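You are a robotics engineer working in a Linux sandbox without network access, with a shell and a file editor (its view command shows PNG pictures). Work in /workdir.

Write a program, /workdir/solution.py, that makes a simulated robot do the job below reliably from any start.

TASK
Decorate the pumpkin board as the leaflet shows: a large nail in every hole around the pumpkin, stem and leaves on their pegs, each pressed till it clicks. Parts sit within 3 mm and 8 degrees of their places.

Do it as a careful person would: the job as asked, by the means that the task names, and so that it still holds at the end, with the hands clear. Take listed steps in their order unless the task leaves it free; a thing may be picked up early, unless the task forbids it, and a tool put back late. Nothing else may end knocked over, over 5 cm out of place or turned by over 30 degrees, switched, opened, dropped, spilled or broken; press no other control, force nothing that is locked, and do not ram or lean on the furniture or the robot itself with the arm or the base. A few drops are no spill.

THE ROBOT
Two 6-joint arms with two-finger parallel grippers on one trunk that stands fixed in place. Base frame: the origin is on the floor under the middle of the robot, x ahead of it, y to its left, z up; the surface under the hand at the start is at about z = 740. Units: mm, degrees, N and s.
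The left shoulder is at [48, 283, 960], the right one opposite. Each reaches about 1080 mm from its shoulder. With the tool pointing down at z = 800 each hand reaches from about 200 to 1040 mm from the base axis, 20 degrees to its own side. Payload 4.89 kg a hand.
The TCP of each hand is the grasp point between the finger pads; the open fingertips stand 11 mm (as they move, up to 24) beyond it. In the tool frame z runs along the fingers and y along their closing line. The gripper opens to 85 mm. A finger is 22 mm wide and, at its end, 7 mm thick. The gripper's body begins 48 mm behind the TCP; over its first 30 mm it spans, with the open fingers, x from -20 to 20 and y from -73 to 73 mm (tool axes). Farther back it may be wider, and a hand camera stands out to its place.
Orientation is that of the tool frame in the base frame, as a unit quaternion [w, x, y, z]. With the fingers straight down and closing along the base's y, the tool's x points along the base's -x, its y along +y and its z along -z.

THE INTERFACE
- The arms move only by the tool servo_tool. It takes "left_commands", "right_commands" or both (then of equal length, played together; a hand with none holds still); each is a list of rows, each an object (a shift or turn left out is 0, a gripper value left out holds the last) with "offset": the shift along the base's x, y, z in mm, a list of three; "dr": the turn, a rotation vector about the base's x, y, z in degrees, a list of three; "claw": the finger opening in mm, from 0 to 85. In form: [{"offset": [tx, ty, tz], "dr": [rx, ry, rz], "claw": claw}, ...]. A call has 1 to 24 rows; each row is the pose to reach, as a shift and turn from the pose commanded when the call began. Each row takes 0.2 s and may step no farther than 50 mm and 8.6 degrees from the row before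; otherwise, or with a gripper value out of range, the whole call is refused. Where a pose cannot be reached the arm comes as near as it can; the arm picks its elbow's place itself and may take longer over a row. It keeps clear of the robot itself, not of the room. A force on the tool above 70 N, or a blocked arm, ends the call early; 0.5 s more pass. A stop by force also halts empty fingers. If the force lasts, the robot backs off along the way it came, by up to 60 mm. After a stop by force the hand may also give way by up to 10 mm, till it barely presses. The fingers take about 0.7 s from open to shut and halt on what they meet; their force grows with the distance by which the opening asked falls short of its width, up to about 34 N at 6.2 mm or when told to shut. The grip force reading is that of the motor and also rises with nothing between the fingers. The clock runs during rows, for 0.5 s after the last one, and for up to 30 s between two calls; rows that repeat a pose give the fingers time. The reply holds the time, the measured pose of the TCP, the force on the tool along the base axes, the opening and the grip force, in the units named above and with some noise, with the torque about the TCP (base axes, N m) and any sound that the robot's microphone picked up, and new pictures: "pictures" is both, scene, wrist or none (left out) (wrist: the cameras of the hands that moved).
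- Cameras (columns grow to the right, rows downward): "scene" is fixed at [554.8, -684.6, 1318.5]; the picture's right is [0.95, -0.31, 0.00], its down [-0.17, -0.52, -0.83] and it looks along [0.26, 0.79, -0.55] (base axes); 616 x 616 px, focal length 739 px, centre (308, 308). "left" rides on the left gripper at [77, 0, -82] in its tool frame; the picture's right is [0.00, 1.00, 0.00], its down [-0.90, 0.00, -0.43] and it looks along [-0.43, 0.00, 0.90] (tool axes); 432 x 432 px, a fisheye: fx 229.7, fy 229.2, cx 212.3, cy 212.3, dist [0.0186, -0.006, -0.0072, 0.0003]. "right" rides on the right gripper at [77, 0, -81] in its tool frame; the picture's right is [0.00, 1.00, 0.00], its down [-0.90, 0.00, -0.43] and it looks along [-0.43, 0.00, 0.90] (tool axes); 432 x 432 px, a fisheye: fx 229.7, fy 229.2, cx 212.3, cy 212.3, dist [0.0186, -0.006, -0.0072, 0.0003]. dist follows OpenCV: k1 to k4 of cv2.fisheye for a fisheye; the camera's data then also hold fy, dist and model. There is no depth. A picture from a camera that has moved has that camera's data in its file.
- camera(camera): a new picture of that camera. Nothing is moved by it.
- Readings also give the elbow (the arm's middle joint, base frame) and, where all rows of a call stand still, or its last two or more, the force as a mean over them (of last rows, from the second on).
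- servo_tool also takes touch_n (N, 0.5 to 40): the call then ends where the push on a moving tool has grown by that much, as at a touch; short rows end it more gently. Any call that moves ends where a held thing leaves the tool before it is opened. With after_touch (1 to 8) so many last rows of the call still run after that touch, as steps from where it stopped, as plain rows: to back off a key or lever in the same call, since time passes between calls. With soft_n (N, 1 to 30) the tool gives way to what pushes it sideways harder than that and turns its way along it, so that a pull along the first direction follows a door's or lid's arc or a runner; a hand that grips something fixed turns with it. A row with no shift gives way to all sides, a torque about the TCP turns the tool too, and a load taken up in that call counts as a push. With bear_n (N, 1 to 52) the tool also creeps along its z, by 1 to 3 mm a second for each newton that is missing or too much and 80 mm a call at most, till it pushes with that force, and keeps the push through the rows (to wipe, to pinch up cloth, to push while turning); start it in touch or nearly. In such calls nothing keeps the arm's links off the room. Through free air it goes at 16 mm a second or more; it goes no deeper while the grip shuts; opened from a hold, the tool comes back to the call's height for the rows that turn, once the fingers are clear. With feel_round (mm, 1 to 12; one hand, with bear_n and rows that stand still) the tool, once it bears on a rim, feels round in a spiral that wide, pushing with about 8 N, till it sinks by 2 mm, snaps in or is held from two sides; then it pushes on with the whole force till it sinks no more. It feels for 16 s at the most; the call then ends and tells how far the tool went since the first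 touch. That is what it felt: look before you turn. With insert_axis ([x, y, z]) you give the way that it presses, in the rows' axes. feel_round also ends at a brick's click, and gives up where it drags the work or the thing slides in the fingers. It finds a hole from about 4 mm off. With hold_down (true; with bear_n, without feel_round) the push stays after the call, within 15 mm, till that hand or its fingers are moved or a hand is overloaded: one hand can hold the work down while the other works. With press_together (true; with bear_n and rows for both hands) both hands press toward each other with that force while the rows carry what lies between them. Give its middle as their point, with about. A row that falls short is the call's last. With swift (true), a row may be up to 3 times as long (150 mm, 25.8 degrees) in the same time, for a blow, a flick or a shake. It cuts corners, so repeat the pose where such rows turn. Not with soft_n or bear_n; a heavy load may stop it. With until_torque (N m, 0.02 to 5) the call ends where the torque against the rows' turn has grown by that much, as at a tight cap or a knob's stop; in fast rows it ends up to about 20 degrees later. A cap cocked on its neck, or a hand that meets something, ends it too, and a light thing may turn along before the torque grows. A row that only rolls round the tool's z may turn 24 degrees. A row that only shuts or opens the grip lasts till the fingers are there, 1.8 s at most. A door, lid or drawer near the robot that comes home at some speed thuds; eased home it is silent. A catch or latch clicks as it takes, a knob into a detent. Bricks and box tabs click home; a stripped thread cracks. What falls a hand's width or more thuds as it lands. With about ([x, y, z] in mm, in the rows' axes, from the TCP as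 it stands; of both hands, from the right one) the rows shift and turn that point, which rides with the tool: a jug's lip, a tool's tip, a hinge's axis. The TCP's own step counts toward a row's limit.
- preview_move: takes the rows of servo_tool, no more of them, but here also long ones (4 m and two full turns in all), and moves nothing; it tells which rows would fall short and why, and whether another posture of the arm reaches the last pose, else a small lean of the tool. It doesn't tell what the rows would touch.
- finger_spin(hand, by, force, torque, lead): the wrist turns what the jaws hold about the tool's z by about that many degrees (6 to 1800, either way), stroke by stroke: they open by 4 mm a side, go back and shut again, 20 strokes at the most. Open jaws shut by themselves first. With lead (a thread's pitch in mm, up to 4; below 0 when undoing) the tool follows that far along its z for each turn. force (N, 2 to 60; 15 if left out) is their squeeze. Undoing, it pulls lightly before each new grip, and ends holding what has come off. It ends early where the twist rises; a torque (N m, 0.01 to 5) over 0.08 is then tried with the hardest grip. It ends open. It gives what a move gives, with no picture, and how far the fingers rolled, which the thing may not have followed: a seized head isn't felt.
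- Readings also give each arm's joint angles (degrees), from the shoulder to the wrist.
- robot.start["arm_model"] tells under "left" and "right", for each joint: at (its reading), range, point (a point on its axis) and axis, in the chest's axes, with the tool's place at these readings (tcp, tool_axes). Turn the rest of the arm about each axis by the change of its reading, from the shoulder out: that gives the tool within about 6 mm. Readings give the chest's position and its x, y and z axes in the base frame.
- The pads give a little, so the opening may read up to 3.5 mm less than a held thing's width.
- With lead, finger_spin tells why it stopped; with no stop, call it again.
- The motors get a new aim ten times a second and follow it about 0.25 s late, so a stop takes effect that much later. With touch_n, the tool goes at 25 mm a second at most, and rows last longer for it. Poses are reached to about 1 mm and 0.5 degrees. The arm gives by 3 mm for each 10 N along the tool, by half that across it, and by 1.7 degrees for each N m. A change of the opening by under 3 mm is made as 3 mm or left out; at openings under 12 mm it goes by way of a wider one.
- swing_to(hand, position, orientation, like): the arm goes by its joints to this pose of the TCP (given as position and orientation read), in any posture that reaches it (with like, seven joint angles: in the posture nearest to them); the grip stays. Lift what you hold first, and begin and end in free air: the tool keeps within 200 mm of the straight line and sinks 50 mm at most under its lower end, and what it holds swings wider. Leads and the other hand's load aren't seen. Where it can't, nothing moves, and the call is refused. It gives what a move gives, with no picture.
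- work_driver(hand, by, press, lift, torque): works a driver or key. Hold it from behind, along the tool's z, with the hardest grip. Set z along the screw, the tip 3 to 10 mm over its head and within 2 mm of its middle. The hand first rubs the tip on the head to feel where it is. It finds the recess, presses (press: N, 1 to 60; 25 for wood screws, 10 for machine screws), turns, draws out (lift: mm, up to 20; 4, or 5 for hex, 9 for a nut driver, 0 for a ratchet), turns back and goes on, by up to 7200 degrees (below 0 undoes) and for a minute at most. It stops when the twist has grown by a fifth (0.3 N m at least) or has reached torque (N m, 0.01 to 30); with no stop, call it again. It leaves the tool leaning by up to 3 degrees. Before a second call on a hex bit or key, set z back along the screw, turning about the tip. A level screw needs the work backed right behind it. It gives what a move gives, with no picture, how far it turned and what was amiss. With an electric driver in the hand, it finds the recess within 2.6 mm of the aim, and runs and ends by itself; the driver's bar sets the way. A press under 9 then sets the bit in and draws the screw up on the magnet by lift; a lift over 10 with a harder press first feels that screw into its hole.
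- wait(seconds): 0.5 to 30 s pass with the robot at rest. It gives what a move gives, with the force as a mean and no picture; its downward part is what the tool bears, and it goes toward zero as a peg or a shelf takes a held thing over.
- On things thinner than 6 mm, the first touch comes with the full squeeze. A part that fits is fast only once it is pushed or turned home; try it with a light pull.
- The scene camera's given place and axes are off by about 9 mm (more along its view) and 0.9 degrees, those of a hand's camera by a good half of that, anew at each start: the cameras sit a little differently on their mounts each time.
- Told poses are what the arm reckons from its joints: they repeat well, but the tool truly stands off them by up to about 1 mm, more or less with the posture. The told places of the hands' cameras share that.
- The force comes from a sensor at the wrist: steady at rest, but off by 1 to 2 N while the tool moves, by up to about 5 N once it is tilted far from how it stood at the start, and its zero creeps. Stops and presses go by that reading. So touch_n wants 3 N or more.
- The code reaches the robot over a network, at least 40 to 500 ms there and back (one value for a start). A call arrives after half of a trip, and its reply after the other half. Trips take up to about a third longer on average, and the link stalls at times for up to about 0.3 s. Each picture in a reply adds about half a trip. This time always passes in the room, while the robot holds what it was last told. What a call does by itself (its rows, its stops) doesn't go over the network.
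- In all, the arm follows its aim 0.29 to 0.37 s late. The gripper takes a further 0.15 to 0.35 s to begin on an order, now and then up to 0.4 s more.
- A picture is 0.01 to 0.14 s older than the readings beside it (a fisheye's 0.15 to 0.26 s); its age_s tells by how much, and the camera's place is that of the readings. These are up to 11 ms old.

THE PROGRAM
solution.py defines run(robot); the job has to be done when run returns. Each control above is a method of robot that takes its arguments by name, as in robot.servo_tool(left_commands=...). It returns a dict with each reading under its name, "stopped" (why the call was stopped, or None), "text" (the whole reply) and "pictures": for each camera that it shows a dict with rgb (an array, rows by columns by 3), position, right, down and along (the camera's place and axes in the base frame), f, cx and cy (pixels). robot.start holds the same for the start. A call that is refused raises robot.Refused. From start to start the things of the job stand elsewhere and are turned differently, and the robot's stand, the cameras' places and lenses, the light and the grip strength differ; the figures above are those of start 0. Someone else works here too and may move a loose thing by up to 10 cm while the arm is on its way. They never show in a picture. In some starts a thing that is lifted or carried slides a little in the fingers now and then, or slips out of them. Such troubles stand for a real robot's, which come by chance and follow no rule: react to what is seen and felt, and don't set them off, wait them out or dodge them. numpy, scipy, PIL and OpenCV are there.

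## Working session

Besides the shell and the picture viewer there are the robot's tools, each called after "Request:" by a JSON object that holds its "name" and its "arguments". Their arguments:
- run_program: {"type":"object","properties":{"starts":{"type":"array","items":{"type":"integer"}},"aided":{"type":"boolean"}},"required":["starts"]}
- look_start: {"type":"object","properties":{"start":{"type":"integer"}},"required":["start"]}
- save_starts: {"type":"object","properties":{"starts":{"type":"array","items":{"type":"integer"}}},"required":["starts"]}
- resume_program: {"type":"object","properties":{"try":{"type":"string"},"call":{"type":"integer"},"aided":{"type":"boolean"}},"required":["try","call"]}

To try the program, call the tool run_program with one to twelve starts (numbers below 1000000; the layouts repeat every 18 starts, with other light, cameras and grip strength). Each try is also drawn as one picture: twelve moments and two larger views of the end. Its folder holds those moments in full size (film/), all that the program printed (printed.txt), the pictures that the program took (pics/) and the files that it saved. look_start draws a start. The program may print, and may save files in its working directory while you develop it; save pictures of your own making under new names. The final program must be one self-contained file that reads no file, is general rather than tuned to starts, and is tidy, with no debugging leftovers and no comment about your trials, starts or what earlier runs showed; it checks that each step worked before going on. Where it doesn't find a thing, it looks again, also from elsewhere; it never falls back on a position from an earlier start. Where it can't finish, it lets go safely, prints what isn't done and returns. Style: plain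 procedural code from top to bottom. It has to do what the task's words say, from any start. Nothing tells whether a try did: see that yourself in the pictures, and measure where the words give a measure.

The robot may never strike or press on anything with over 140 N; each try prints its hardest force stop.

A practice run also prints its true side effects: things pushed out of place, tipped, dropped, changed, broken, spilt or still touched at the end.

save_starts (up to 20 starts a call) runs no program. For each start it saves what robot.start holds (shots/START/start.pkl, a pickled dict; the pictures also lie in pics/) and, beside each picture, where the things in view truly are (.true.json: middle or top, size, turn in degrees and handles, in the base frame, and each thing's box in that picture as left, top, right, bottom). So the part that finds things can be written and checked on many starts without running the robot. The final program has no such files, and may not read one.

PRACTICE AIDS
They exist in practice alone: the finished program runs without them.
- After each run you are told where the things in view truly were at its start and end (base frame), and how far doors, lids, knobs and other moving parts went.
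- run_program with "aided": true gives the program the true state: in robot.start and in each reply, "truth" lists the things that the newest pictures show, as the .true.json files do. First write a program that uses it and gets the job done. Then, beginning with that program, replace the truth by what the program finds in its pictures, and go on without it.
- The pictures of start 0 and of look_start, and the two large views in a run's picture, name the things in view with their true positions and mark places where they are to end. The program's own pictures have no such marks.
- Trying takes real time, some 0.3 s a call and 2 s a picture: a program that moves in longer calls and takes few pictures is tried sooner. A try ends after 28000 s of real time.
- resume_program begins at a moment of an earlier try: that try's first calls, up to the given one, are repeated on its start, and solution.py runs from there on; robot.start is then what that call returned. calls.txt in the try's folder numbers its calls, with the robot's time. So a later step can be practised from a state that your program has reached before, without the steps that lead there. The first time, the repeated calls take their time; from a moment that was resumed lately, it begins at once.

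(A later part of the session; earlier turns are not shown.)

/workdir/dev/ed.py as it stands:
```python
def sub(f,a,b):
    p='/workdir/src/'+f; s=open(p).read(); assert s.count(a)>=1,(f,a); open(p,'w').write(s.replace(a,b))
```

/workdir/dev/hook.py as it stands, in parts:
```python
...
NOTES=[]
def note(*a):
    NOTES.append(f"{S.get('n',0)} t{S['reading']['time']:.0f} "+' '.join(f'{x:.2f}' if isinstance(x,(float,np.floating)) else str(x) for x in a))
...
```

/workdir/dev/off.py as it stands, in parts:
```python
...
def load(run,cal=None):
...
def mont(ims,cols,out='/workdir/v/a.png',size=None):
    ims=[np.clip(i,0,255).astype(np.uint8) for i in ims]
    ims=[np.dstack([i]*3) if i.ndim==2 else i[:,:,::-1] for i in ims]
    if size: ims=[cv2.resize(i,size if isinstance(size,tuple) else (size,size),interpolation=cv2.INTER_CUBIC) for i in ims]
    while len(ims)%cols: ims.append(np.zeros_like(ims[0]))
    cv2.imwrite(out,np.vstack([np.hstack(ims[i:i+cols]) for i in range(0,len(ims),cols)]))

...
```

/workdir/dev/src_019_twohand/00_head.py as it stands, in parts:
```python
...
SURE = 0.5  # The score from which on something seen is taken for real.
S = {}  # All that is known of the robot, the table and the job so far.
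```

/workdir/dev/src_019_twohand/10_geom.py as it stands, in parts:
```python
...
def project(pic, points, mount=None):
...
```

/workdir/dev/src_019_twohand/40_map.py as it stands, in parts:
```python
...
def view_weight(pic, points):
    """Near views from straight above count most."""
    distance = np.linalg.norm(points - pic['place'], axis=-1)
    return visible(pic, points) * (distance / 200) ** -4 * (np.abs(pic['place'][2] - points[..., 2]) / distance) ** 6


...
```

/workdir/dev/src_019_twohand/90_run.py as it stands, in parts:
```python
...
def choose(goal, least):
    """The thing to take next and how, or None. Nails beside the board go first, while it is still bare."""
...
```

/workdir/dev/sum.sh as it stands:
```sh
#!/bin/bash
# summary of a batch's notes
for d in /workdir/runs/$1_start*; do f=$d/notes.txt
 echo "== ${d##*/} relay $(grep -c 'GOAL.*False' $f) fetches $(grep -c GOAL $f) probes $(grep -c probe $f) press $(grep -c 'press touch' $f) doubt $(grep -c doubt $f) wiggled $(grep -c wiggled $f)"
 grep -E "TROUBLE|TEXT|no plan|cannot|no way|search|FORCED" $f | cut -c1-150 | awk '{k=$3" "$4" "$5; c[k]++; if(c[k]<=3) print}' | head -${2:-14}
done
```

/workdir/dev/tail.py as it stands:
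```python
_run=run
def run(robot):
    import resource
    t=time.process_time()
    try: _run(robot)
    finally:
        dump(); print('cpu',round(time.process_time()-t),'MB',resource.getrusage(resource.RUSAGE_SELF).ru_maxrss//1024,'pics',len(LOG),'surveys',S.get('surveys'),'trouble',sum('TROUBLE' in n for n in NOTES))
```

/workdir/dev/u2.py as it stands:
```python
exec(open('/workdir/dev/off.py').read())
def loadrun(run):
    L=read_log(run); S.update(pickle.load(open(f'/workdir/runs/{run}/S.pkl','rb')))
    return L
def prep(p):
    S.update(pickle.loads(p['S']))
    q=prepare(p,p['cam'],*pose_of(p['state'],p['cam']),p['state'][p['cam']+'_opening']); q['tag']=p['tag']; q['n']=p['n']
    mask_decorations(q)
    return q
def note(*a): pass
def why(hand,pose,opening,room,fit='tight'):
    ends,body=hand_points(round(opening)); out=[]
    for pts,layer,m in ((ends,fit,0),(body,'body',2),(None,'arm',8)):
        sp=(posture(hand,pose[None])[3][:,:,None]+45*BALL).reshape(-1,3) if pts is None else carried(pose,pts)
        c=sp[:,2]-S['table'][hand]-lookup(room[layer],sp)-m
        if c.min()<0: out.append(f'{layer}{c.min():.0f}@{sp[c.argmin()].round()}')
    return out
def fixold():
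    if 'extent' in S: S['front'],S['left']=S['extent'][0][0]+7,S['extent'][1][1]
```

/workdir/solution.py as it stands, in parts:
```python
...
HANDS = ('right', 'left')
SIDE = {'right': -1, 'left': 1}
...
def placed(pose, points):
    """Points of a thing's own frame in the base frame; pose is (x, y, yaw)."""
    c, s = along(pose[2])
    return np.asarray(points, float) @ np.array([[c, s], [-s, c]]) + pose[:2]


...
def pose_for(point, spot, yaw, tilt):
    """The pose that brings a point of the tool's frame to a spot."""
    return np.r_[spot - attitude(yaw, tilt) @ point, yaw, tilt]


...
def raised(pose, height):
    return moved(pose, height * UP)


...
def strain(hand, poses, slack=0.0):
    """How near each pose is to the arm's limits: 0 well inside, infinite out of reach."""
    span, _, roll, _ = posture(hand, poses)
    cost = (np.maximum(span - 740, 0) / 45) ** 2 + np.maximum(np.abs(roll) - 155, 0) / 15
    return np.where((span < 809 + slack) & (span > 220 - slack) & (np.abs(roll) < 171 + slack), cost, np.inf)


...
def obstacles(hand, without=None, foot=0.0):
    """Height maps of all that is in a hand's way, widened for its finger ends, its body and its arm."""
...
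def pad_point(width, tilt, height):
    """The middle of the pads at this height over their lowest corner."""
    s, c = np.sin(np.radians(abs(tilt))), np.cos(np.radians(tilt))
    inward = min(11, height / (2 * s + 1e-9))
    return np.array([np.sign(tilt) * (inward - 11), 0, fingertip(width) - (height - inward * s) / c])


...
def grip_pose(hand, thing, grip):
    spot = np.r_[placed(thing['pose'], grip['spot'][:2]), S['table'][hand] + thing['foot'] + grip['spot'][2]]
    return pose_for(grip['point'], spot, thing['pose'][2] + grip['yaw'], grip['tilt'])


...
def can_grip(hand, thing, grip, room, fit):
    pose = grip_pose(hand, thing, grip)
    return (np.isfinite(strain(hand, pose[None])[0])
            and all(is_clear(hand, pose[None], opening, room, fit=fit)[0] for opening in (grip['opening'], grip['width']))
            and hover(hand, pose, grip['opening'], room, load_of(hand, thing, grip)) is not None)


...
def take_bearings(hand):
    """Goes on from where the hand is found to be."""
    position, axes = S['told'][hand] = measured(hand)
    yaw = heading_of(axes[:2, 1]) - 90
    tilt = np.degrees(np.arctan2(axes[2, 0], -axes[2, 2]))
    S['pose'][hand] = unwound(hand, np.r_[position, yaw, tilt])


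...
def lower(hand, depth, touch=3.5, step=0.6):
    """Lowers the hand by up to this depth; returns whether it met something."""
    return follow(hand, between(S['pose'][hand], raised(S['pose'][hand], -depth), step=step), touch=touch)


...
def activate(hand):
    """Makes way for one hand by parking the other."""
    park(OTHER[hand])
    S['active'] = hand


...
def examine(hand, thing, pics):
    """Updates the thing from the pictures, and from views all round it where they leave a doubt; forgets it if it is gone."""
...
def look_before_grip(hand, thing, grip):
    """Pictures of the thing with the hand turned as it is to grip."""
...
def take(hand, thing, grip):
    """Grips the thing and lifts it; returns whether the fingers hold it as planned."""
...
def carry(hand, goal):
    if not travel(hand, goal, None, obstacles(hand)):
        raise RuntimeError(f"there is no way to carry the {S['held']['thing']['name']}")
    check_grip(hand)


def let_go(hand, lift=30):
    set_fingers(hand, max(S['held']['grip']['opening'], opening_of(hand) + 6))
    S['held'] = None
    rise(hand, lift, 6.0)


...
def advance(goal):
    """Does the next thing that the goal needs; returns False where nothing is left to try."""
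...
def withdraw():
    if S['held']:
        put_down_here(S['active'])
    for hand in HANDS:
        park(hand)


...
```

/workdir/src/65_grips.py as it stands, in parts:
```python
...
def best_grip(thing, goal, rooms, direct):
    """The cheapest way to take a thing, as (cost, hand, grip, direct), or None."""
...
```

Request:
{"name": "run_program", "arguments": {"starts": [31,32,35,36,21,24], "aided": true}}

```text
start 31: the program ran to its end; ended at 2116 s after 892 calls; force stops 0; side effects: none; picture: runs/021_start31/film.png
truly, at the start (base frame, mm): drilled pumpkin board middle [810.0, 25.0, 753.0], turned -90.0 degrees; large nail middle [773.0, 369.0, 743.0], turned 81.0 degrees; large nail middle [611.0, 122.0, 743.0], turned 120.0 degrees; large nail middle [625.0, -4.0, 743.0], turned -6.0 degrees; large nail middle [781.0, 295.0, 743.0], turned 104.0 degrees; large nail middle [632.0, 257.0, 743.0], turned 65.0 degrees; large nail middle [719.0, 178.0, 743.0], turned 43.0 degrees; large nail middle [676.0, 300.0, 743.0], turned 88.0 degrees; large nail middle [669.0, -20.0, 743.0], turned 139.0 degrees; large nail middle [982.0, -265.0, 743.0], turned 58.0 degrees; large nail middle [592.0, -194.0, 743.0], turned 139.0 degrees; large nail middle [663.0, -58.0, 743.0], turned 106.0 degrees; large nail middle [619.0, 157.0, 743.0], turned 53.0 degrees; large nail middle [704.0, -121.0, 743.0], turned 122.0 degrees; large nail middle [586.0, 26.0, 743.0], turned 143.0 degrees; large nail middle [625.0, -141.0, 743.0], turned -157.0 degrees
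truly, at the end (base frame, mm): drilled pumpkin board middle [810.0, 25.0, 753.0], turned -90.0 degrees; large nail middle [830.0, 107.0, 766.0], turned -127.0 degrees; large nail middle [864.0, 52.0, 766.0], turned -165.0 degrees; large nail middle [766.0, -68.0, 766.0], turned 136.0 degrees; large nail middle [800.0, -72.0, 766.0], turned 175.0 degrees; large nail middle [716.0, 44.0, 766.0], turned 144.0 degrees; large nail middle [717.0, 76.0, 766.0], turned 173.0 degrees; large nail middle [831.0, -60.0, 766.0], turned 175.0 degrees; large nail middle [735.0, 104.0, 766.0], turned 162.0 degrees; large nail middle [863.0, -3.0, 766.0], turned 172.0 degrees; large nail middle [799.0, 122.0, 766.0], turned -76.0 degrees; large nail middle [765.0, 121.0, 766.0], turned -134.0 degrees; large nail middle [854.0, -34.0, 766.0], turned -166.0 degrees; large nail middle [721.0, -22.0, 766.0], turned 144.0 degrees; large nail middle [855.0, 84.0, 766.0], turned 165.0 degrees; large nail middle [736.0, -51.0, 766.0], turned 166.0 degrees
Done: every part and nail has clicked home.
cpu 145 MB 496 pics 165 surveys [0] trouble 1

start 32: the program ran to its end; ended at 1977 s after 977 calls; force stops 0; side effects: none; picture: runs/021_start32/film.png
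truly, at the start (base frame, mm): drilled pumpkin board middle [810.0, 25.0, 753.0], turned -90.0 degrees; large nail middle [863.0, 218.0, 743.0], turned -15.0 degrees; large nail middle [720.0, 339.0, 743.0], turned 45.0 degrees; large nail middle [905.0, 216.0, 743.0], turned 161.0 degrees; large nail middle [781.0, 320.0, 743.0], turned 132.0 degrees; large nail middle [633.0, 213.0, 743.0], turned -14.0 degrees; large nail middle [852.0, 318.0, 743.0], turned 109.0 degrees; large nail middle [639.0, 139.0, 743.0], turned 98.0 degrees; large nail middle [593.0, 293.0, 743.0], turned -24.0 degrees; large nail middle [800.0, -135.0, 743.0], turned -83.0 degrees; large nail middle [617.0, -231.0, 743.0], turned 173.0 degrees; large nail middle [556.0, 41.0, 743.0], turned 107.0 degrees; large nail middle [608.0, -63.0, 743.0], turned 119.0 degrees; large nail middle [868.0, -158.0, 743.0], turned -88.0 degrees; large nail middle [928.0, -181.0, 743.0], turned 131.0 degrees; large nail middle [645.0, 42.0, 743.0], turned -127.0 degrees
truly, at the end (base frame, mm): drilled pumpkin board middle [810.0, 25.0, 753.0], turned -90.0 degrees; large nail middle [766.0, -68.0, 766.0], turned 166.0 degrees; large nail middle [830.0, 107.0, 766.0], turned -94.0 degrees; large nail middle [721.0, -21.0, 766.0], turned 174.0 degrees; large nail middle [717.0, 76.0, 766.0], turned 145.0 degrees; large nail middle [864.0, 52.0, 766.0], turned -35.0 degrees; large nail middle [736.0, 104.0, 766.0], turned 135.0 degrees; large nail middle [736.0, -51.0, 766.0], turned 136.0 degrees; large nail middle [855.0, 85.0, 766.0], turned -105.0 degrees; large nail middle [863.0, -2.0, 766.0], turned 145.0 degrees; large nail middle [765.0, 121.0, 766.0], turned 124.0 degrees; large nail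 middle [716.0, 44.0, 766.0], turned 175.0 degrees; large nail middle [715.0, 10.0, 766.0], turned -165.0 degrees; large nail middle [799.0, -72.0, 766.0], turned -146.0 degrees; large nail middle [799.0, 122.0, 766.0], turned -74.0 degrees; large nail middle [854.0, -34.0, 766.0], turned 156.0 degrees
Done: every part and nail has clicked home.
cpu 173 MB 496 pics 186 surveys [0] trouble 4

start 35: the program ran to its end; ended at 1739 s after 773 calls; force stops 0; side effects: none; picture: runs/021_start35/film.png
truly, at the start (base frame, mm): drilled pumpkin board middle [810.0, 25.0, 753.0], turned -90.0 degrees; large nail middle [736.0, 353.0, 743.0], turned 20.0 degrees; large nail middle [588.0, 20.0, 743.0], turned 93.0 degrees; large nail middle [786.0, 330.0, 743.0], turned 175.0 degrees; large nail middle [612.0, 207.0, 743.0], turned 82.0 degrees; large nail middle [691.0, 184.0, 743.0], turned 86.0 degrees; large nail middle [878.0, 312.0, 743.0], turned 176.0 degrees; large nail middle [1018.0, 305.0, 743.0], turned -60.0 degrees; large nail middle [598.0, 274.0, 743.0], turned 82.0 degrees; large nail middle [887.0, -220.0, 743.0], turned 101.0 degrees; large nail middle [642.0, -166.0, 743.0], turned 37.0 degrees; large nail middle [617.0, -28.0, 743.0], turned 97.0 degrees; large nail middle [760.0, -252.0, 743.0], turned -114.0 degrees; large nail middle [894.0, -144.0, 743.0], turned -95.0 degrees; large nail middle [616.0, -110.0, 743.0], turned -133.0 degrees; large nail middle [584.0, 110.0, 743.0], turned -147.0 degrees
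truly, at the end (base frame, mm): drilled pumpkin board middle [809.0, 25.0, 753.0], turned -90.0 degrees; large nail middle [854.0, 84.0, 766.0], turned -105.0 degrees; large nail middle [799.0, -72.0, 766.0], turned 164.0 degrees; large nail middle [765.0, 121.0, 766.0], turned 126.0 degrees; large nail middle [715.0, 44.0, 766.0], turned -165.0 degrees; large nail middle [830.0, -60.0, 766.0], turned 145.0 degrees; large nail middle [735.0, 104.0, 766.0], turned 166.0 degrees; large nail middle [864.0, 52.0, 766.0], turned -166.0 degrees; large nail middle [799.0, 122.0, 766.0], turned 104.0 degrees; large nail middle [715.0, 10.0, 766.0], turned 155.0 degrees; large nail middle [721.0, -22.0, 766.0], turned -156.0 degrees; large nail middle [853.0, -34.0, 766.0], turned -165.0 degrees; large nail middle [717.0, 76.0, 766.0], turned -174.0 degrees; large nail middle [863.0, -3.0, 766.0], turned -145.0 degrees; large nail middle [765.0, -68.0, 766.0], turned -146.0 degrees; large nail middle [736.0, -51.0, 766.0], turned -145.0 degrees
Done: every part and nail has clicked home.
cpu 129 MB 493 pics 150 surveys [0] trouble 0

start 36: the program ran to its end; ended at 1774 s after 895 calls; force stops 0; side effects: none; picture: runs/021_start36/film.png
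truly, at the start (base frame, mm): drilled pumpkin board middle [807.0, 22.0, 753.0], turned -91.0 degrees; large nail middle [819.0, 365.0, 743.0], turned 64.0 degrees; large nail middle [651.0, 198.0, 743.0], turned 64.0 degrees; large nail middle [925.0, 185.0, 743.0], turned -16.0 degrees; large nail middle [937.0, 288.0, 743.0], turned 3.0 degrees; large nail middle [727.0, 307.0, 743.0], turned -172.0 degrees; large nail middle [632.0, 242.0, 743.0], turned 82.0 degrees; large nail middle [619.0, 60.0, 743.0], turned 7.0 degrees; large nail middle [961.0, 108.0, 743.0], turned -99.0 degrees; large nail middle [903.0, -192.0, 743.0], turned 121.0 degrees; large nail middle [896.0, -147.0, 743.0], turned -105.0 degrees; large nail middle [697.0, -249.0, 743.0], turned 64.0 degrees; large nail middle [888.0, -239.0, 743.0], turned 19.0 degrees; large nail middle [570.0, -75.0, 743.0], turned 135.0 degrees; large nail middle [656.0, 38.0, 743.0], turned -25.0 degrees; large nail middle [578.0, 11.0, 743.0], turned -18.0 degrees
truly, at the end (base frame, mm): drilled pumpkin board middle [807.0, 22.0, 753.0], turned -91.0 degrees; large nail middle [819.0, 365.0, 743.0], turned 64.0 degrees; large nail middle [712.0, 8.0, 766.0], turned -166.0 degrees; large nail middle [762.0, -71.0, 766.0], turned 166.0 degrees; large nail middle [852.0, 81.0, 766.0], turned -105.0 degrees; large nail middle [827.0, 103.0, 766.0], turned -125.0 degrees; large nail middle [763.0, 118.0, 766.0], turned 114.0 degrees; large nail middle [827.0, -63.0, 766.0], turned 174.0 degrees; large nail middle [850.0, -38.0, 766.0], turned -164.0 degrees; large nail middle [718.0, -24.0, 766.0], turned 172.0 degrees; large nail middle [796.0, -75.0, 766.0], turned -177.0 degrees; large nail middle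 [797.0, 119.0, 766.0], turned 105.0 degrees; large nail middle [733.0, 102.0, 766.0], turned 104.0 degrees; large nail middle [715.0, 73.0, 766.0], turned 174.0 degrees; large nail middle [860.0, -6.0, 766.0], turned 175.0 degrees; large nail middle [732.0, -54.0, 766.0], turned 165.0 degrees
Not done: nail 16
cpu 168 MB 495 pics 176 surveys [0] trouble 82

start 21: the program ran to its end; ended at 2036 s after 920 calls; force stops 0; side effects: none; picture: runs/021_start21/film.png
truly, at the start (base frame, mm): drilled pumpkin board middle [685.0, 28.0, 753.0], turned -179.0 degrees; large nail middle [747.0, 189.0, 743.0], turned 108.0 degrees; large nail middle [893.0, 57.0, 743.0], turned -9.0 degrees; large nail middle [695.0, 308.0, 743.0], turned 101.0 degrees; large nail middle [778.0, 337.0, 743.0], turned 149.0 degrees; large nail middle [862.0, -20.0, 743.0], turned -162.0 degrees; large nail middle [697.0, 190.0, 743.0], turned 107.0 degrees; large nail middle [938.0, 228.0, 743.0], turned 5.0 degrees; large nail middle [873.0, -226.0, 743.0], turned -12.0 degrees; large nail middle [945.0, -142.0, 743.0], turned 69.0 degrees; large nail middle [913.0, -85.0, 743.0], turned -52.0 degrees; large nail middle [572.0, -143.0, 743.0], turned -5.0 degrees; large nail middle [892.0, -152.0, 743.0], turned 50.0 degrees; large nail middle [914.0, 1.0, 743.0], turned -92.0 degrees; large nail middle [710.0, -126.0, 743.0], turned -47.0 degrees; large nail middle [613.0, -197.0, 743.0], turned 176.0 degrees
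truly, at the end (base frame, mm): drilled pumpkin board middle [685.0, 28.0, 753.0], turned -179.0 degrees; large nail middle [626.0, -17.0, 766.0], turned 136.0 degrees; large nail middle [592.0, 71.0, 766.0], turned 142.0 degrees; large nail middle [734.0, 122.0, 766.0], turned 55.0 degrees; large nail middle [782.0, 41.0, 766.0], turned 165.0 degrees; large nail middle [601.0, 6.0, 766.0], turned 136.0 degrees; large nail middle [745.0, -16.0, 766.0], turned -124.0 degrees; large nail middle [713.0, -26.0, 766.0], turned 100.0 degrees; large nail middle [767.0, 10.0, 766.0], turned 146.0 degrees; large nail middle [780.0, 74.0, 766.0], turned -136.0 degrees; large nail middle [763.0, 104.0, 766.0], turned -125.0 degrees; large nail middle [669.0, 123.0, 766.0], turned -54.0 degrees; large nail middle [588.0, 37.0, 766.0], turned 173.0 degrees; large nail middle [703.0, 123.0, 766.0], turned -108.0 degrees; large nail middle [608.0, 101.0, 766.0], turned 165.0 degrees; large nail middle [658.0, -25.0, 766.0], turned 131.0 degrees
Done: every part and nail has clicked home.
cpu 171 MB 490 pics 182 surveys [0] trouble 0

start 24: the program ran to its end; ended at 1722 s after 828 calls; force stops 0; side effects: none; picture: runs/021_start24/film.png
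truly, at the start (base frame, mm): drilled pumpkin board middle [810.0, 75.0, 753.0], turned -90.0 degrees; large nail middle [706.0, 414.0, 743.0], turned 163.0 degrees; large nail middle [850.0, 421.0, 743.0], turned -50.0 degrees; large nail middle [907.0, 314.0, 743.0], turned 107.0 degrees; large nail middle [828.0, 347.0, 743.0], turned 104.0 degrees; large nail middle [641.0, 183.0, 743.0], turned 27.0 degrees; large nail middle [661.0, 357.0, 743.0], turned 34.0 degrees; large nail middle [578.0, 30.0, 743.0], turned -126.0 degrees; large nail middle [903.0, -104.0, 743.0], turned -6.0 degrees; large nail middle [790.0, -212.0, 743.0], turned -49.0 degrees; large nail middle [616.0, 117.0, 743.0], turned 115.0 degrees; large nail middle [592.0, -75.0, 743.0], turned 70.0 degrees; large nail middle [647.0, -130.0, 743.0], turned 52.0 degrees; large nail middle [641.0, 23.0, 743.0], turned 93.0 degrees; large nail middle [632.0, -37.0, 743.0], turned -126.0 degrees; large nail middle [771.0, -78.0, 743.0], turned -56.0 degrees
truly, at the end (base frame, mm): drilled pumpkin board middle [809.0, 76.0, 753.0], turned -90.0 degrees; large nail middle [864.0, 103.0, 766.0], turned 166.0 degrees; large nail middle [854.0, 135.0, 766.0], turned -105.0 degrees; large nail middle [715.0, 95.0, 766.0], turned 144.0 degrees; large nail middle [764.0, 171.0, 766.0], turned 94.0 degrees; large nail middle [765.0, -17.0, 766.0], turned 175.0 degrees; large nail middle [829.0, 158.0, 766.0], turned -93.0 degrees; large nail middle [714.0, 61.0, 766.0], turned 146.0 degrees; large nail middle [862.0, 48.0, 766.0], turned 144.0 degrees; large nail middle [735.0, -1.0, 766.0], turned -176.0 degrees; large nail middle [798.0, 173.0, 766.0], turned -73.0 degrees; large nail middle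 [799.0, -21.0, 766.0], turned -176.0 degrees; large nail middle [735.0, 155.0, 766.0], turned 154.0 degrees; large nail middle [716.0, 126.0, 766.0], turned 177.0 degrees; large nail middle [830.0, -9.0, 766.0], turned 176.0 degrees; large nail middle [720.0, 29.0, 766.0], turned -156.0 degrees
Done: every part and nail has clicked home.
cpu 133 MB 493 pics 152 surveys [0] trouble 0
```

```bash
cd /workdir && bash dev/sum.sh 021; grep -n "GOAL 15" runs/021_start36/notes.txt | head -3; awk '/GOAL 15/{f=1} f{print; n++} n>24{exit}' runs/021_start36/notes.txt | cut -c1-260
```

```text
== 021_start21 relay 15 fetches 34 probes 19 press 0 doubt 5 wiggled 1
288 t625 search [697.45 190.06]
== 021_start24 relay 10 fetches 29 probes 26 press 0 doubt 0 wiggled 2
== 021_start31 relay 13 fetches 32 probes 30 press 1 doubt 0 wiggled 2
380 t903 TEXT stopped in row 11 (left hand): the held thing left the tool; the commanded pose is now the measured one
380 t903 TROUBLE RuntimeError('the left hand was stopped on its way') 
380 t903 search [505.9 188.1]
805 t1879 cannot grip
842 t1982 cannot grip
== 021_start32 relay 14 fetches 36 probes 24 press 0 doubt 0 wiggled 2
575 t1166 TEXT stopped in row 5 (right hand): the held thing left the tool; the commanded pose is now the measured one
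575 t1166 TROUBLE RuntimeError('the right hand was stopped on its way') 
575 t1166 search [ 584.8 -126.6]
628 t1270 TEXT stopped in row 24 (left hand): the held thing left the tool; the commanded pose is now the measured one
628 t1270 TROUBLE RuntimeError('the left hand was stopped on its way') 
628 t1270 search [753.3  39. ]
651 t1311 TEXT stopped in row 8 (left hand): the held thing left the tool; the commanded pose is now the measured one
651 t1311 TROUBLE RuntimeError('the left hand was stopped on its way') 
651 t1311 search [749.   37.7]
677 t1364 TROUBLE RuntimeError('the right hand was stopped on its way') 
677 t1364 search [585.6 -44.5]
== 021_start35 relay 8 fetches 27 probes 18 press 1 doubt 0 wiggled 2
== 021_start36 relay 12 fetches 31 probes 20 press 1 doubt 3 wiggled 3
344 t692 TEXT stopped in row 7 (right hand): the held thing left the tool; the commanded pose is now the measured one
344 t692 TROUBLE RuntimeError('the right hand was stopped on its way') 
344 t692 search [ 891.4 -143.9]
421 t846 TEXT stopped in row 4 (right hand): the held thing left the tool; the commanded pose is now the measured one
421 t846 TROUBLE RuntimeError('the right hand was stopped on its way') 
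421 t846 search [779.2 -81.4]
893 t1764 TROUBLE ValueError('operands could not be broadcast together with shapes (0,) (5,) ')     return pose + np.r_[shift, 0, 0]            ~~~~~^
893 t1764 TROUBLE ValueError('operands could not be broadcast together with shapes (0,) (5,) ')     return pose + np.r_[shift, 0, 0]            ~~~~~^
893 t1764 TROUBLE ValueError('operands could not be broadcast together with shapes (0,) (5,) ')     return pose + np.r_[shift, 0, 0]            ~~~~~^
```

```bash
cd /workdir && grep -v "^89[3-9].*TROUBLE" runs/021_start36/notes.txt | tail -22 | cut -c1-200; head -1 runs/021_start36/notes.txt; grep -n "look nail \[81[0-9]\|look nail \[82" runs/021_start36/notes.txt | cut -c1-200; grep -B6 -A3 "^677" runs/021_start32/notes.txt | cut -c1-200;  grep -B4 -A3 "cannot grip" runs/021_start31/notes.txt | cut -c1-200
```

```text
822 t1622 laid [580. 160.  40.] -0.50 2.70
824 t1626 GOAL 13 left head 50.00 True
830 t1635 look nail [580. 160.  40.] 1.00 -> (array([580.35, 160.61,  40.36]), 0.97, 0.56)
834 t1644 take left head 50.00 180 [-7.3  0.  20.6] touched True -0.06 [ 0.47 -0.03 -0.33]
836 t1646 width 10.50 33.50
840 t1657 board [806.02  20.65 269.32]
845 t1665 nail 13 yaw 70.00 drop -1.29 True [0.21 0.01]
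847 t1670 probe (0, 0) 4.50 [ 0.32 -0.26]
848 t1675 pushed 12.30 [-0.15 -0.43] True [-2.2, 0.8, 1.5]
850 t1678 GOAL 14 left shank 10 False
855 t1685 look nail [936.94 287.06 294.5 ] 1.04 -> (array([936.19, 287.6 , 294.38]), 1.04, 0.76)
859 t1694 take left shank 10 180 [-1.5   0.   22.69] touched True -0.03 [-0.13  0.32 -0.4 ]
861 t1696 width 3.10 28.70
866 t1714 laid [580. 160.  40.] -0.50 3.10
868 t1717 GOAL 14 left head 50.00 True
873 t1722 look nail [580. 160.  40.] 1.00 -> (array([581.35, 161.65,  39.42]), 1.06, 0.63)
877 t1730 take left head 50.00 180 [-7.3  0.  20.6] touched True 0.14 [ 0.1   0.05 -0.13]
879 t1732 width 10.50 33.80
883 t1743 board [806.    20.69 269.19]
888 t1751 nail 14 yaw 60.00 drop -1.19 True [0.29 0.22]
890 t1756 probe (0, 0) 4.50 [-0.2  -0.23]
891 t1761 pushed 12.40 [ 0.11 -0.17] True [-1.9, 0.3, 16.8]
116 t189 SURVEY [('st', [834.0, -293.0, 31.0], 1.0), ('ye', [888.0, 274.0, 89.0], 1.0), ('gr', [563.0, 106.0, 174.0], 1.0), ('na', [937.0, 287.0, 295.0], 1.04), ('na', [653.0, 197.0, 356.0], 1.02), ('na', [634.0, 243.0, 14.0], 0.99), ('na', [819.0, 365.0, 132.0], 0.99), ('na', [619.0, 60.0, 299.0], 0.97), ('na', [897.0, -147.0, 323.0], 0.95), ('na', [925.0, 184.0, 276.0], 0.95), ('na', [656.0, 38.0, 267.0], 0.92), ('na', [904.0, -192.0, 189.0], 0.9), ('na', [727.0, 307.0, 256.0], 0.89), ('na', [698.0, -250.0, 356.0], 0.79), ('na', [571.0, -76.0, 68.0], 0.79), ('na', [578.0, 11.0, 274.0], 0.75), ('na', [962.0, 107.0, 192.0], 0.69), ('na', [567.0, -26.0, 241.0], 0.62), ('na', [888.0, -240.0, 84.0], 0.54)]
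104:444 t880 look nail [814.58 -84.14 156.  ] 0.72 -> (array([814.04, -84.37, 152.  ]), 0.81, 0.41)
651 t1311 TROUBLE RuntimeError('the left hand was stopped on its way') 
651 t1311 search [749.   37.7]
662 t1322 GOAL 9 right head 50.00 True
669 t1345 look nail [ 575.93 -104.78   40.56] 0.96 -> (array([ 576.35, -104.39,   41.11]), 0.93, 0.59)
673 t1354 take right head 50.00 180 [-7.3  0.  20.6] touched True 0.21 [-0.28 -0.33 -0.07]
675 t1357 width 10.50 28.40
677 t1364 TEXT stopped in row 21 (right hand): the held thing left the tool; the commanded pose is now the measured one
677 t1364 TROUBLE RuntimeError('the right hand was stopped on its way') 
677 t1364 search [585.6 -44.5]
688 t1374 GOAL 9 left shank 0 False
694 t1389 look nail [781.75 319.54 200.14] 1.05 -> (array([782.39, 319.81, 200.37]), 1.03, 0.73)
698 t1399 take left shank 0 180 [ 0.    0.   21.06] touched True -0.21 [-0.2  -0.25 -0.58]
795 t1856 probe (1.8, 0) 2.90 [0.52 0.25]
796 t1862 pushed 12.60 [-0.44 -0.63] True [-3.5, -0.9, 16.1]
798 t1866 GOAL 14 left faces 50 False
805 t1879 look nail [1043.95  280.85  242.02] 0.90 -> (array([1044.08,  280.04,  244.41]), 0.89, 0.46)
805 t1879 cannot grip
805 t1879 GOAL 14 right head 50.00 True
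815 t1910 look nail [540.78 212.88  32.72] 0.96 -> (array([539.67, 212.55,  32.72]), 0.78, 0.44)
819 t1920 take right head 50.00 180 [-7.3  0.  20.6] touched True -0.25 [ 0.45  0.21 -0.52]
--
832 t1951 probe (0, 0) 4.50 [0.45 0.09]
833 t1956 pushed 12.50 [ 0.65 -0.25] True [-2.1, 2.9, 16.7]
835 t1961 GOAL 15 left faces -30 False
842 t1982 look nail [1044.08  280.04  244.41] 0.89 -> (array([1044.17,  281.14,  242.04]), 0.85, 0.45)
842 t1982 cannot grip
842 t1982 GOAL 15 left faces -30 False
850 t2004 look nail [1044.17  281.14  242.04] 0.85 -> (array([1043.98,  281.51,  242.21]), 0.84, 0.44)
854 t2017 take left faces -30 80 [ 0.    0.   26.18] touched False -1.50 [ 0.11  0.16 -1.4 ]
```

```bash
cd /workdir && grep "^89[2-9]" runs/021_start36/notes.txt | cut -c1-250 | uniq -c | head; cat > dev/h4.py <<'E'
exec(open('/workdir/dev/u2.py').read())
import traceback
L=loadrun('021_start36')
for t in S['loose']:
    if t['score']>0: print(t['name'],t['pose'],t['score'],t['stance'],t['failed'])
S['set']=S['set'][:]
try: print(choose(15,SURE)) if 'choose' in globals() else None
except Exception: traceback.print_exc()
exec(open('/workdir/src/90_run.py').read())
try: print(choose(15,SURE))
except Exception: traceback.print_exc()
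E
python3 dev/h4.py; tail -12 runs/021_start31/notes.txt | cut -c1-200; grep -A6 "^854" runs/021_start31/notes.txt | cut -c1-200
```

```text
     80 893 t1764 TROUBLE ValueError('operands could not be broadcast together with shapes (0,) (5,) ')     return pose + np.r_[shift, 0, 0]            ~~~~~^~~~~~~~~~~~~~~~~~~~ ValueError: operands could not be broadcast together with shapes (0,) (5,)  
nail [819.35 365.03 131.77] 0.9880348617989435 lying []
nail [ 751.4 -285.9    0. ] 0.52652323 upended []
nail [857.65 -25.57 236.  ] 0.3056184649467468 lying []
nail [ 689.46 -229.69   35.57] 0.26079723541453526 lying []
850 t2004 look nail [1044.17  281.14  242.04] 0.85 -> (array([1043.98,  281.51,  242.21]), 0.84, 0.44)
854 t2017 take left faces -30 80 [ 0.    0.   26.18] touched False -1.50 [ 0.11  0.16 -1.4 ]
856 t2020 width 2.00 19.80
861 t2040 laid [580. 140.  40.] -0.50 2.00
863 t2044 GOAL 15 left head 50.00 True
869 t2058 look nail [580. 140.  40.] 1.00 -> (array([583.73, 137.64,  30.49]), 0.85, 0.36)
873 t2069 take left head 50.00 180 [-7.3  0.  20.6] touched True 0.01 [-0.1   0.22 -0.26]
875 t2072 width 10.40 25.50
879 t2082 board [809.58  24.38 270.41]
884 t2092 nail 15 yaw -0.00 drop -0.32 True [ 0.6  -0.78]
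886 t2098 probe (0, 0) 2.30 [0.12 0.3 ]
887 t2104 pushed 12.50 [0.12 0.1 ] True [-0.4, 0.6, 12.4]
854 t2017 take left faces -30 80 [ 0.    0.   26.18] touched False -1.50 [ 0.11  0.16 -1.4 ]
856 t2020 width 2.00 19.80
861 t2040 laid [580. 140.  40.] -0.50 2.00
863 t2044 GOAL 15 left head 50.00 True
869 t2058 look nail [580. 140.  40.] 1.00 -> (array([583.73, 137.64,  30.49]), 0.85, 0.36)
873 t2069 take left head 50.00 180 [-7.3  0.  20.6] touched True 0.01 [-0.1   0.22 -0.26]
875 t2072 width 10.40 25.50Traceback (most recent call last):
  File "/workdir/dev/h4.py", line 10, in <module>
    try: print(choose(15,SURE))
               ~~~~~~^^^^^^^^^
  File "<string>", line 20, in choose
  File "/workdir/src/65_grips.py", line 150, in plan_pick
    plan = None if thing.get('leaning') else best_grip(thing, goal, rooms, True)
                                             ~~~~~~~~~^^^^^^^^^^^^^^^^^^^^^^^^^^
  File "/workdir/src/65_grips.py", line 134, in best_grip
    costs = strain(hand, raised(poses, 30))
                         ~~~~~~^^^^^^^^^^^
  File "/workdir/src/60_plan.py", line 28, in raised
    return moved(pose, height * UP)
  File "/workdir/src/60_plan.py", line 24, in moved
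    return pose + np.r_[shift, 0, 0]
           ~~~~~^~~~~~~~~~~~~~~~~~~~
ValueError: operands could not be broadcast together with shapes (0,) (5,) 
```

```bash
cd /workdir && cat > dev/h5.py <<'E'
exec(open('/workdir/dev/u2.py').read())
run=sys.argv[1]; spot=np.array([float(sys.argv[2]),float(sys.argv[3]),float(sys.argv[4])]); lo,hi=int(sys.argv[5]),int(sys.argv[6])
L=loadrun(run); pics=[prep(p) for p in L if lo<=p['n']<=hi]
pics=sorted(pics,key=lambda p:-view_weight(p,spot[None])[0])[:6]; ims=[]
for p in pics:
    u,v=project(p,spot); im=cv2.getRectSubPix(p['rgb'],(120,120),(float(u),float(v))); im=cv2.resize(im,(420,420),interpolation=cv2.INTER_CUBIC)
    cv2.circle(im,(210,210),40,(255,0,0),1); cv2.putText(im,str(p['n']),(5,20),0,0.6,(255,0,0),2); ims.append(im)
mont(ims,3)
E
python3 dev/h5.py 021_start36 751.4 -285.9 741 0 900
```

```text
(no output)
```

View /workdir/v/a.png

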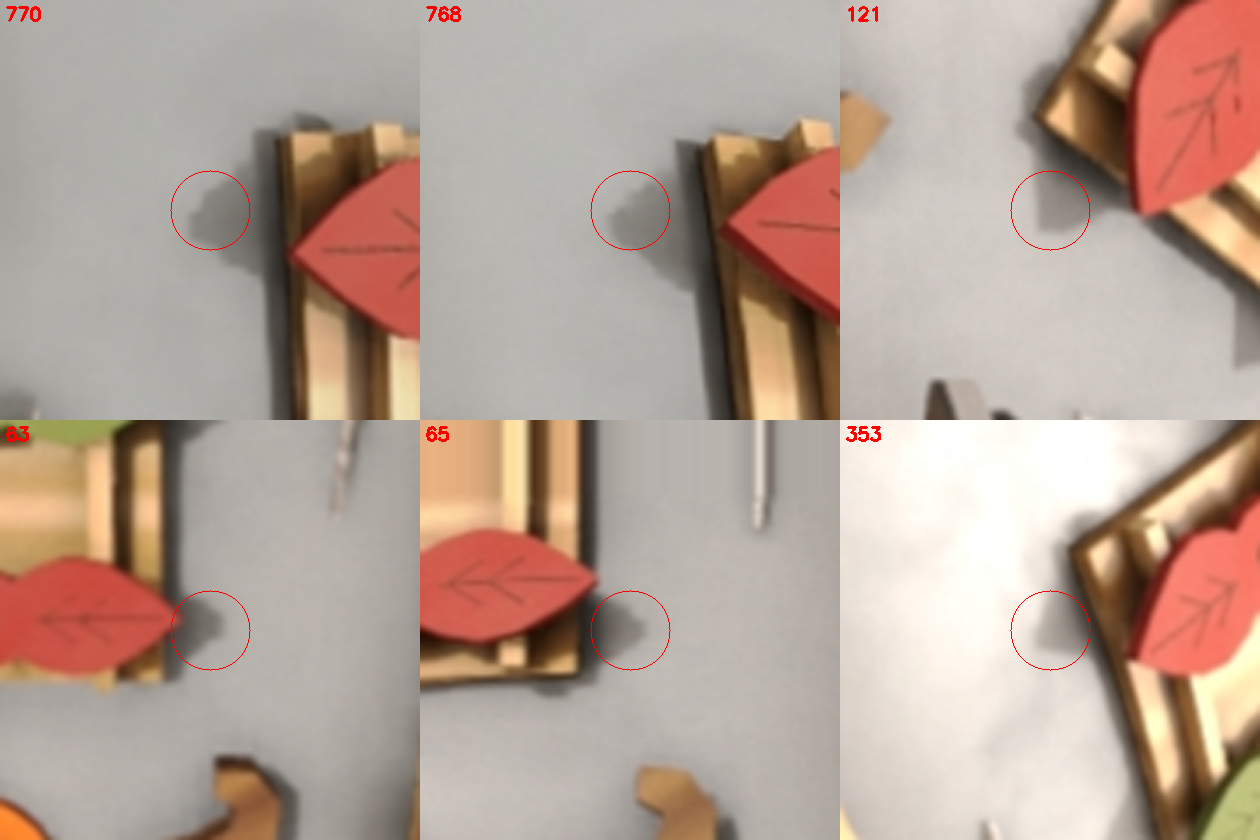

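```bash
cd /workdir && python3 - <<'E'
import sys; sys.path.insert(0,'dev')
from ed import sub
sub('65_grips.py',"    plan = None if thing.get('leaning') else best_grip(thing, goal, rooms, True)",
 "    plan = None if thing.get('leaning') or thing['stance'] == 'upended' else best_grip(thing, goal, rooms, True)")
E
cat dev/g5.py | head -30; grep -n "search\|upended\|SURVEY" runs/017_start41/notes.txt | cut -c1-90; grep -n "doubt\|751" runs/021_start36/notes.txt | cut -c1-160
```

```text
exec(open('/workdir/dev/u2.py').read())
def upright_strength(pics, spot, foot):
    """How clearly most views show a thin upright streak over the spot."""
    strengths = []
    for pic in sorted(pics, key=lambda pic: np.linalg.norm(pic['place'] - at_height(spot, S['table'][pic['hand']])))[:8]:
        sight = spot - pic['place'][:2]
        across = spot + np.arange(-5, 5.1, 0.5)[:, None] * along(heading_of(sight) + 90)
        plane = np.array([at_height(across, S['table'][pic['hand']] + foot + height) for height in range(16, 36)])
        if np.linalg.norm(sight) > 30 and visible(pic, plane).all():
            level = np.log(sample(pic, plane, pic['grey']) + 25).reshape(4, 5, -1).mean(1)
            sides = np.array([level[:, 7:14] - level[:, :7], level[:, 7:14] - level[:, 14:]])
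            strengths.append(np.median(np.maximum(sides.min(0), -sides.max(0)), 0).max())
    return (np.percentile(strengths, 35) if len(strengths) > 1 else 0.0), len(strengths)
def upended(pics, points, ground):
    marks = relief(pics, at_height(points, lookup(ground[1], points) + 1), 1.0, *ground)[0]
    down, right = np.gradient(marks)
    rims = np.sort([shifted(c * right + s * down, 1.0, 5.3 * c, 5.3 * s) for c, s in along(np.arange(0, 360, 22.5)).astype(np.float32)], 0)
    score = np.maximum(rims[2:8].mean(0), -rims[-8:-2].mean(0))
    out=[]
    for r,c in np.argwhere((score==cv2.dilate(score,np.ones((9,9))))&(score>0.015)):
        u,n=upright_strength(pics,points[r,c],float(lookup(ground[1],points[r,c])))
        out.append((round(float(u),3),n,round(float(score[r,c]),3), points[r,c].tolist()))
    return len(out),sorted(out,reverse=True)[:3]
for run in sys.argv[1:]:
    L=loadrun(run); groups=[]
    for p in L:
        k='search' if 'search_around' in p['tag'] else 'survey' if ('survey' in p['tag'] or 'calibrate' in p['tag']) else None
        if k and groups and groups[-1][0]==k and p['n']-groups[-1][1][-1]['n']<(14 if k=='survey' else 6) and (k=='survey' or len(groups[-1][1])<5): groups[-1][1].append(p)
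        elif k: groups.append((k,[p]))
    for k,g in groups:
1:115 t196 SURVEY [('st', [1037.0, -265.0, 42.0], 1.0), ('ye', [915.0, 341.0, 234.0], 1.0)
33:187 t357 search [691.1    3.29]
57:247 t456 search [691.36   3.28]
81:305 t547 search [691.24   3.5 ]
82:458 t794 SURVEY [('ye', [915.0, 341.0, 234.0], 1.0), ('gr', [753.0, 340.0, 19.0], 1.0),
83:601 t1055 SURVEY [('ye', [915.0, 341.0, 233.0], 1.0), ('gr', [753.0, 340.0, 18.0], 1.0)
144:785 t1441 search [969.54 -72.58]
226:1069 t2002 search [538.3  70.3]
227:1080 t2012 search [560.68 -92.2 ]
236:1111 t2073 search [ 659.8 -177.4]
237:1122 t2083 search [ 774.27 -243.8 ]
261:1203 t2241 search [752.5 -15.3]
286:1304 t2431 search [540.  80.]
287:1314 t2440 search [688.07  83.9 ]
385:1657 t3094 search [ 560. -160.]
386:1667 t3102 search [725.73  73.09]
403:1736 t3229 search [560. 160.]
427:1828 t3435 search [720.83  92.61]
441:1889 t3541 search [560. 160.]
442:1899 t3550 search [726.55  74.5 ]
477:2014 t3770 search [560. 160.]
478:2024 t3778 search [693.26 106.87]
499:2219 t4152 SURVEY [('st', [690.0, 6.0, 90.0], 1.0), ('na', [662.0, 17.0, 224.0], 0.38)
522:2308 t4365 search [560. 160.]
523:2318 t4374 search [725.75  75.27]
559:2451 t4619 search [560. 160.]
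560:2461 t4628 search [687.59  85.55]
574:2521 t4746 search [560. 160.]
575:2531 t4755 search [725.7   74.66]
589:2585 t4865 search [560. 160.]
590:2595 t4874 search [726.29  74.31]
612:2663 t5009 search [560. 160.]
613:2673 t5018 search [859.18  60.85]
636:2865 t5400 SURVEY [('st', [689.0, 6.0, 91.0], 1.0), ('na', [756.0, 100.0, 24.0], 0.37)
61:281 t552 doubt (array([962.44, 107.68, 192.12]), 0.64, 0.24)
86:377 t751 nail 2 yaw -20.00 drop -0.29 True [ 0.66 -0.11]
103:437 t872 doubt (array([813.6 , -84.14, 152.  ]), 0.65, 0.21)
125:515 t1031 doubt (array([577.64,  10.8 , 273.7 ]), 0.75, 0.2)
196:751 t1482 width 10.50 33.80
237:888 t1751 nail 14 yaw 60.00 drop -1.19 True [0.29 0.22]
```

```bash
cd /workdir && cat > dev/tail_up.py <<'E'
def run(robot):
    S.update(pickle.load(open(f'/workdir/dev/state_{RUN}.pkl','rb')))
    S.update(robot=robot, reading=robot.start)
    for hand in HANDS: take_bearings(hand)
    global things_for, survey
    old=list(S['loose'])
    things_for=lambda goal:[t for t in S['loose'] if not any(t is o for o in old)]
    def survey(): raise KeyError
    for goal,spot,foot in ((4,placed(S['board'],(20,-40)),18),(5,np.array([575.,90.]),0),(6,placed(S['board'],(-85,-100)),18)):
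        done=False
        for t in old:
            if t['name']!='nail' or t['score']<0.8 or t['stance']!='lying': continue
            for hand in HANDS:
                g=dict(kind='shank',point=pad_point(3,60,1.9),spot=(12,0,2.3),yaw=0,tilt=60,width=2.5,opening=12,cost=0)
                if not done and can_grip(hand,t,g,obstacles(hand,t),'roomy') and strain(hand,grip_pose(hand,t,g)[None])[0]<1:
                    activate(hand)
                    if examine(hand,t,look_before_grip(hand,t,g)) and take(hand,t,g):
                        P=pose_for(g['point'],np.r_[spot,S['table'][hand]+foot+32.5],-20*SIDE[hand],-36)
                        carry(hand,raised(P,30)); lower(hand,24,5.0,3.0) or lower(hand,9,3.0,0.4)
                        note('UPENDED',S['pose'][hand][2]-P[2]); let_go(hand,40); S['search']=[spot]; done=True
        for _ in range(10):
            try:
                if goal in S['done'] or not advance(goal): break
            except RuntimeError as trouble: note('TROUBLE',repr(trouble))
            except KeyError: break
    withdraw()
    print('\n'.join(n[:150] for n in NOTES if not any(k in n for k in ('board','probe','drop'))))
E
(cat src/[0-9]*.py dev/hook.py; echo "RUN='019_start48'"; cat dev/tail_up.py dev/tail.py) > solution.py; python3 -m py_compile solution.py
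```

```text
(no output)
```

Request:
{"name": "resume_program", "arguments": {"try": "019_start48", "call": 115, "aided": true}}

```text
start 48: the program crashed; ended at 275 s after 17 calls; force stops 0; side effects: none; picture: runs/022_start48/film.png
truly, at the start (base frame, mm): drilled pumpkin board middle [810.0, 25.0, 753.0], turned -90.0 degrees; large nail middle [639.0, -70.0, 743.0], turned -88.0 degrees; large nail middle [635.0, 232.0, 743.0], turned 88.0 degrees; large nail middle [817.0, 308.0, 743.0], turned 94.0 degrees; large nail middle [516.0, 193.0, 743.0], turned -143.0 degrees; large nail middle [635.0, 138.0, 743.0], turned 154.0 degrees; large nail middle [720.0, 248.0, 767.0], turned 66.0 degrees; large nail middle [792.0, 368.0, 743.0], turned 136.0 degrees; large nail middle [526.0, -12.0, 743.0], turned -146.0 degrees; large nail middle [676.0, -259.0, 743.0], turned -98.0 degrees; large nail middle [627.0, -178.0, 743.0], turned 156.0 degrees; large nail middle [545.0, -235.0, 743.0], turned 161.0 degrees; large nail middle [612.0, 20.0, 743.0], turned 138.0 degrees; curly stem middle [903.0, -204.0, 746.0], turned 75.0 degrees; thick green leaf middle [898.0, 204.0, 746.0], turned -87.0 degrees; thick yellow leaf middle [593.0, 84.0, 746.0], turned 1.0 degrees
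truly, at the end (base frame, mm): drilled pumpkin board middle [810.0, 25.0, 753.0], turned -90.0 degrees; large nail middle [958.0, 106.0, 743.0], turned -100.0 degrees; large nail middle [639.0, -70.0, 743.0], turned -88.0 degrees; large nail middle [635.0, 232.0, 743.0], turned 88.0 degrees; large nail middle [817.0, 308.0, 743.0], turned 94.0 degrees; large nail middle [516.0, 193.0, 743.0], turned -143.0 degrees; large nail middle [635.0, 138.0, 743.0], turned 154.0 degrees; large nail middle [720.0, 248.0, 767.0], turned 66.0 degrees; large nail middle [792.0, 368.0, 743.0], turned 136.0 degrees; large nail middle [800.0, -242.0, 743.0], turned 41.0 degrees; large nail middle [860.0, -132.0, 743.0], turned 99.0 degrees; large nail middle [769.0, 4.0, 778.0], turned 131.0 degrees; large nail middle [969.0, -252.0, 743.0], turned -4.0 degrees; large nail middle [612.0, 20.0, 743.0], turned 138.0 degrees; curly stem middle [903.0, -204.0, 746.0], turned 75.0 degrees; thick green leaf middle [898.0, 204.0, 746.0], turned -87.0 degrees
cpu 2 MB 178 pics 2 surveys [0] trouble 0
Traceback (most recent call last):
  File "solution.py", line 2072, in run
    try: _run(robot)
         ~~~~^^^^^^^
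  File "solution.py", line 2059, in run
    carry(hand,raised(P,30)); lower(hand,24,5.0,3.0) or lower(hand,9,3.0,0.4)
    ~~~~~^^^^^^^^^^^^^^^^^^^
  File "solution.py", line 1721, in carry
    if not travel(hand, goal, None, obstacles(hand)):
           ~~~~~~^^^^^^^^^^^^^^^^^^^^^^^^^^^^^^^^^^^
  File "solution.py", line 1406, in travel
    follow(hand, rows)
    ~~~~~~^^^^^^^^^^^^
  File "solution.py", line 1374, in follow
    raise RuntimeError(f'the {hand} hand was stopped on its way')
RuntimeError: the right hand was stopped on its way
```

```bash
cd /workdir && tail -3 runs/022_start48/notes.txt | cut -c1-200 && python3 - <<'E'
s=open('/workdir/dev/tail_up.py').read()
s=s.replace("""                        carry(hand,raised(P,30)); lower(hand,24,5.0,3.0) or lower(hand,9,3.0,0.4)
                        note('UPENDED',S['pose'][hand][2]-P[2]); let_go(hand,40); S['search']=[spot]; done=True
""","""                        done=True
                        try:
                            carry(hand,raised(P,30)); lower(hand,24,5.0,3.0) or lower(hand,9,3.0,0.4)
                            note('UPENDED',S['pose'][hand][2]-P[2]); let_go(hand,40); S['search']=[spot]
                        except RuntimeError as trouble: note('TROUBLE',repr(trouble))
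""")
open('/workdir/dev/tail_up.py','w').write(s)
E
(cat src/[0-9]*.py dev/hook.py; echo "RUN='019_start48'"; cat dev/tail_up.py dev/tail.py) > solution.py; python3 -m py_compile solution.py
```

```text
481 t261 take right shank 60 0 [-9.9   0.   22.46] touched True 0.72 [-0.55  0.48  0.39]
483 t264 width 3.10 36.00
486 t274 TEXT stopped in row 7 (right hand): the held thing left the tool; the commanded pose is now the measured one
```

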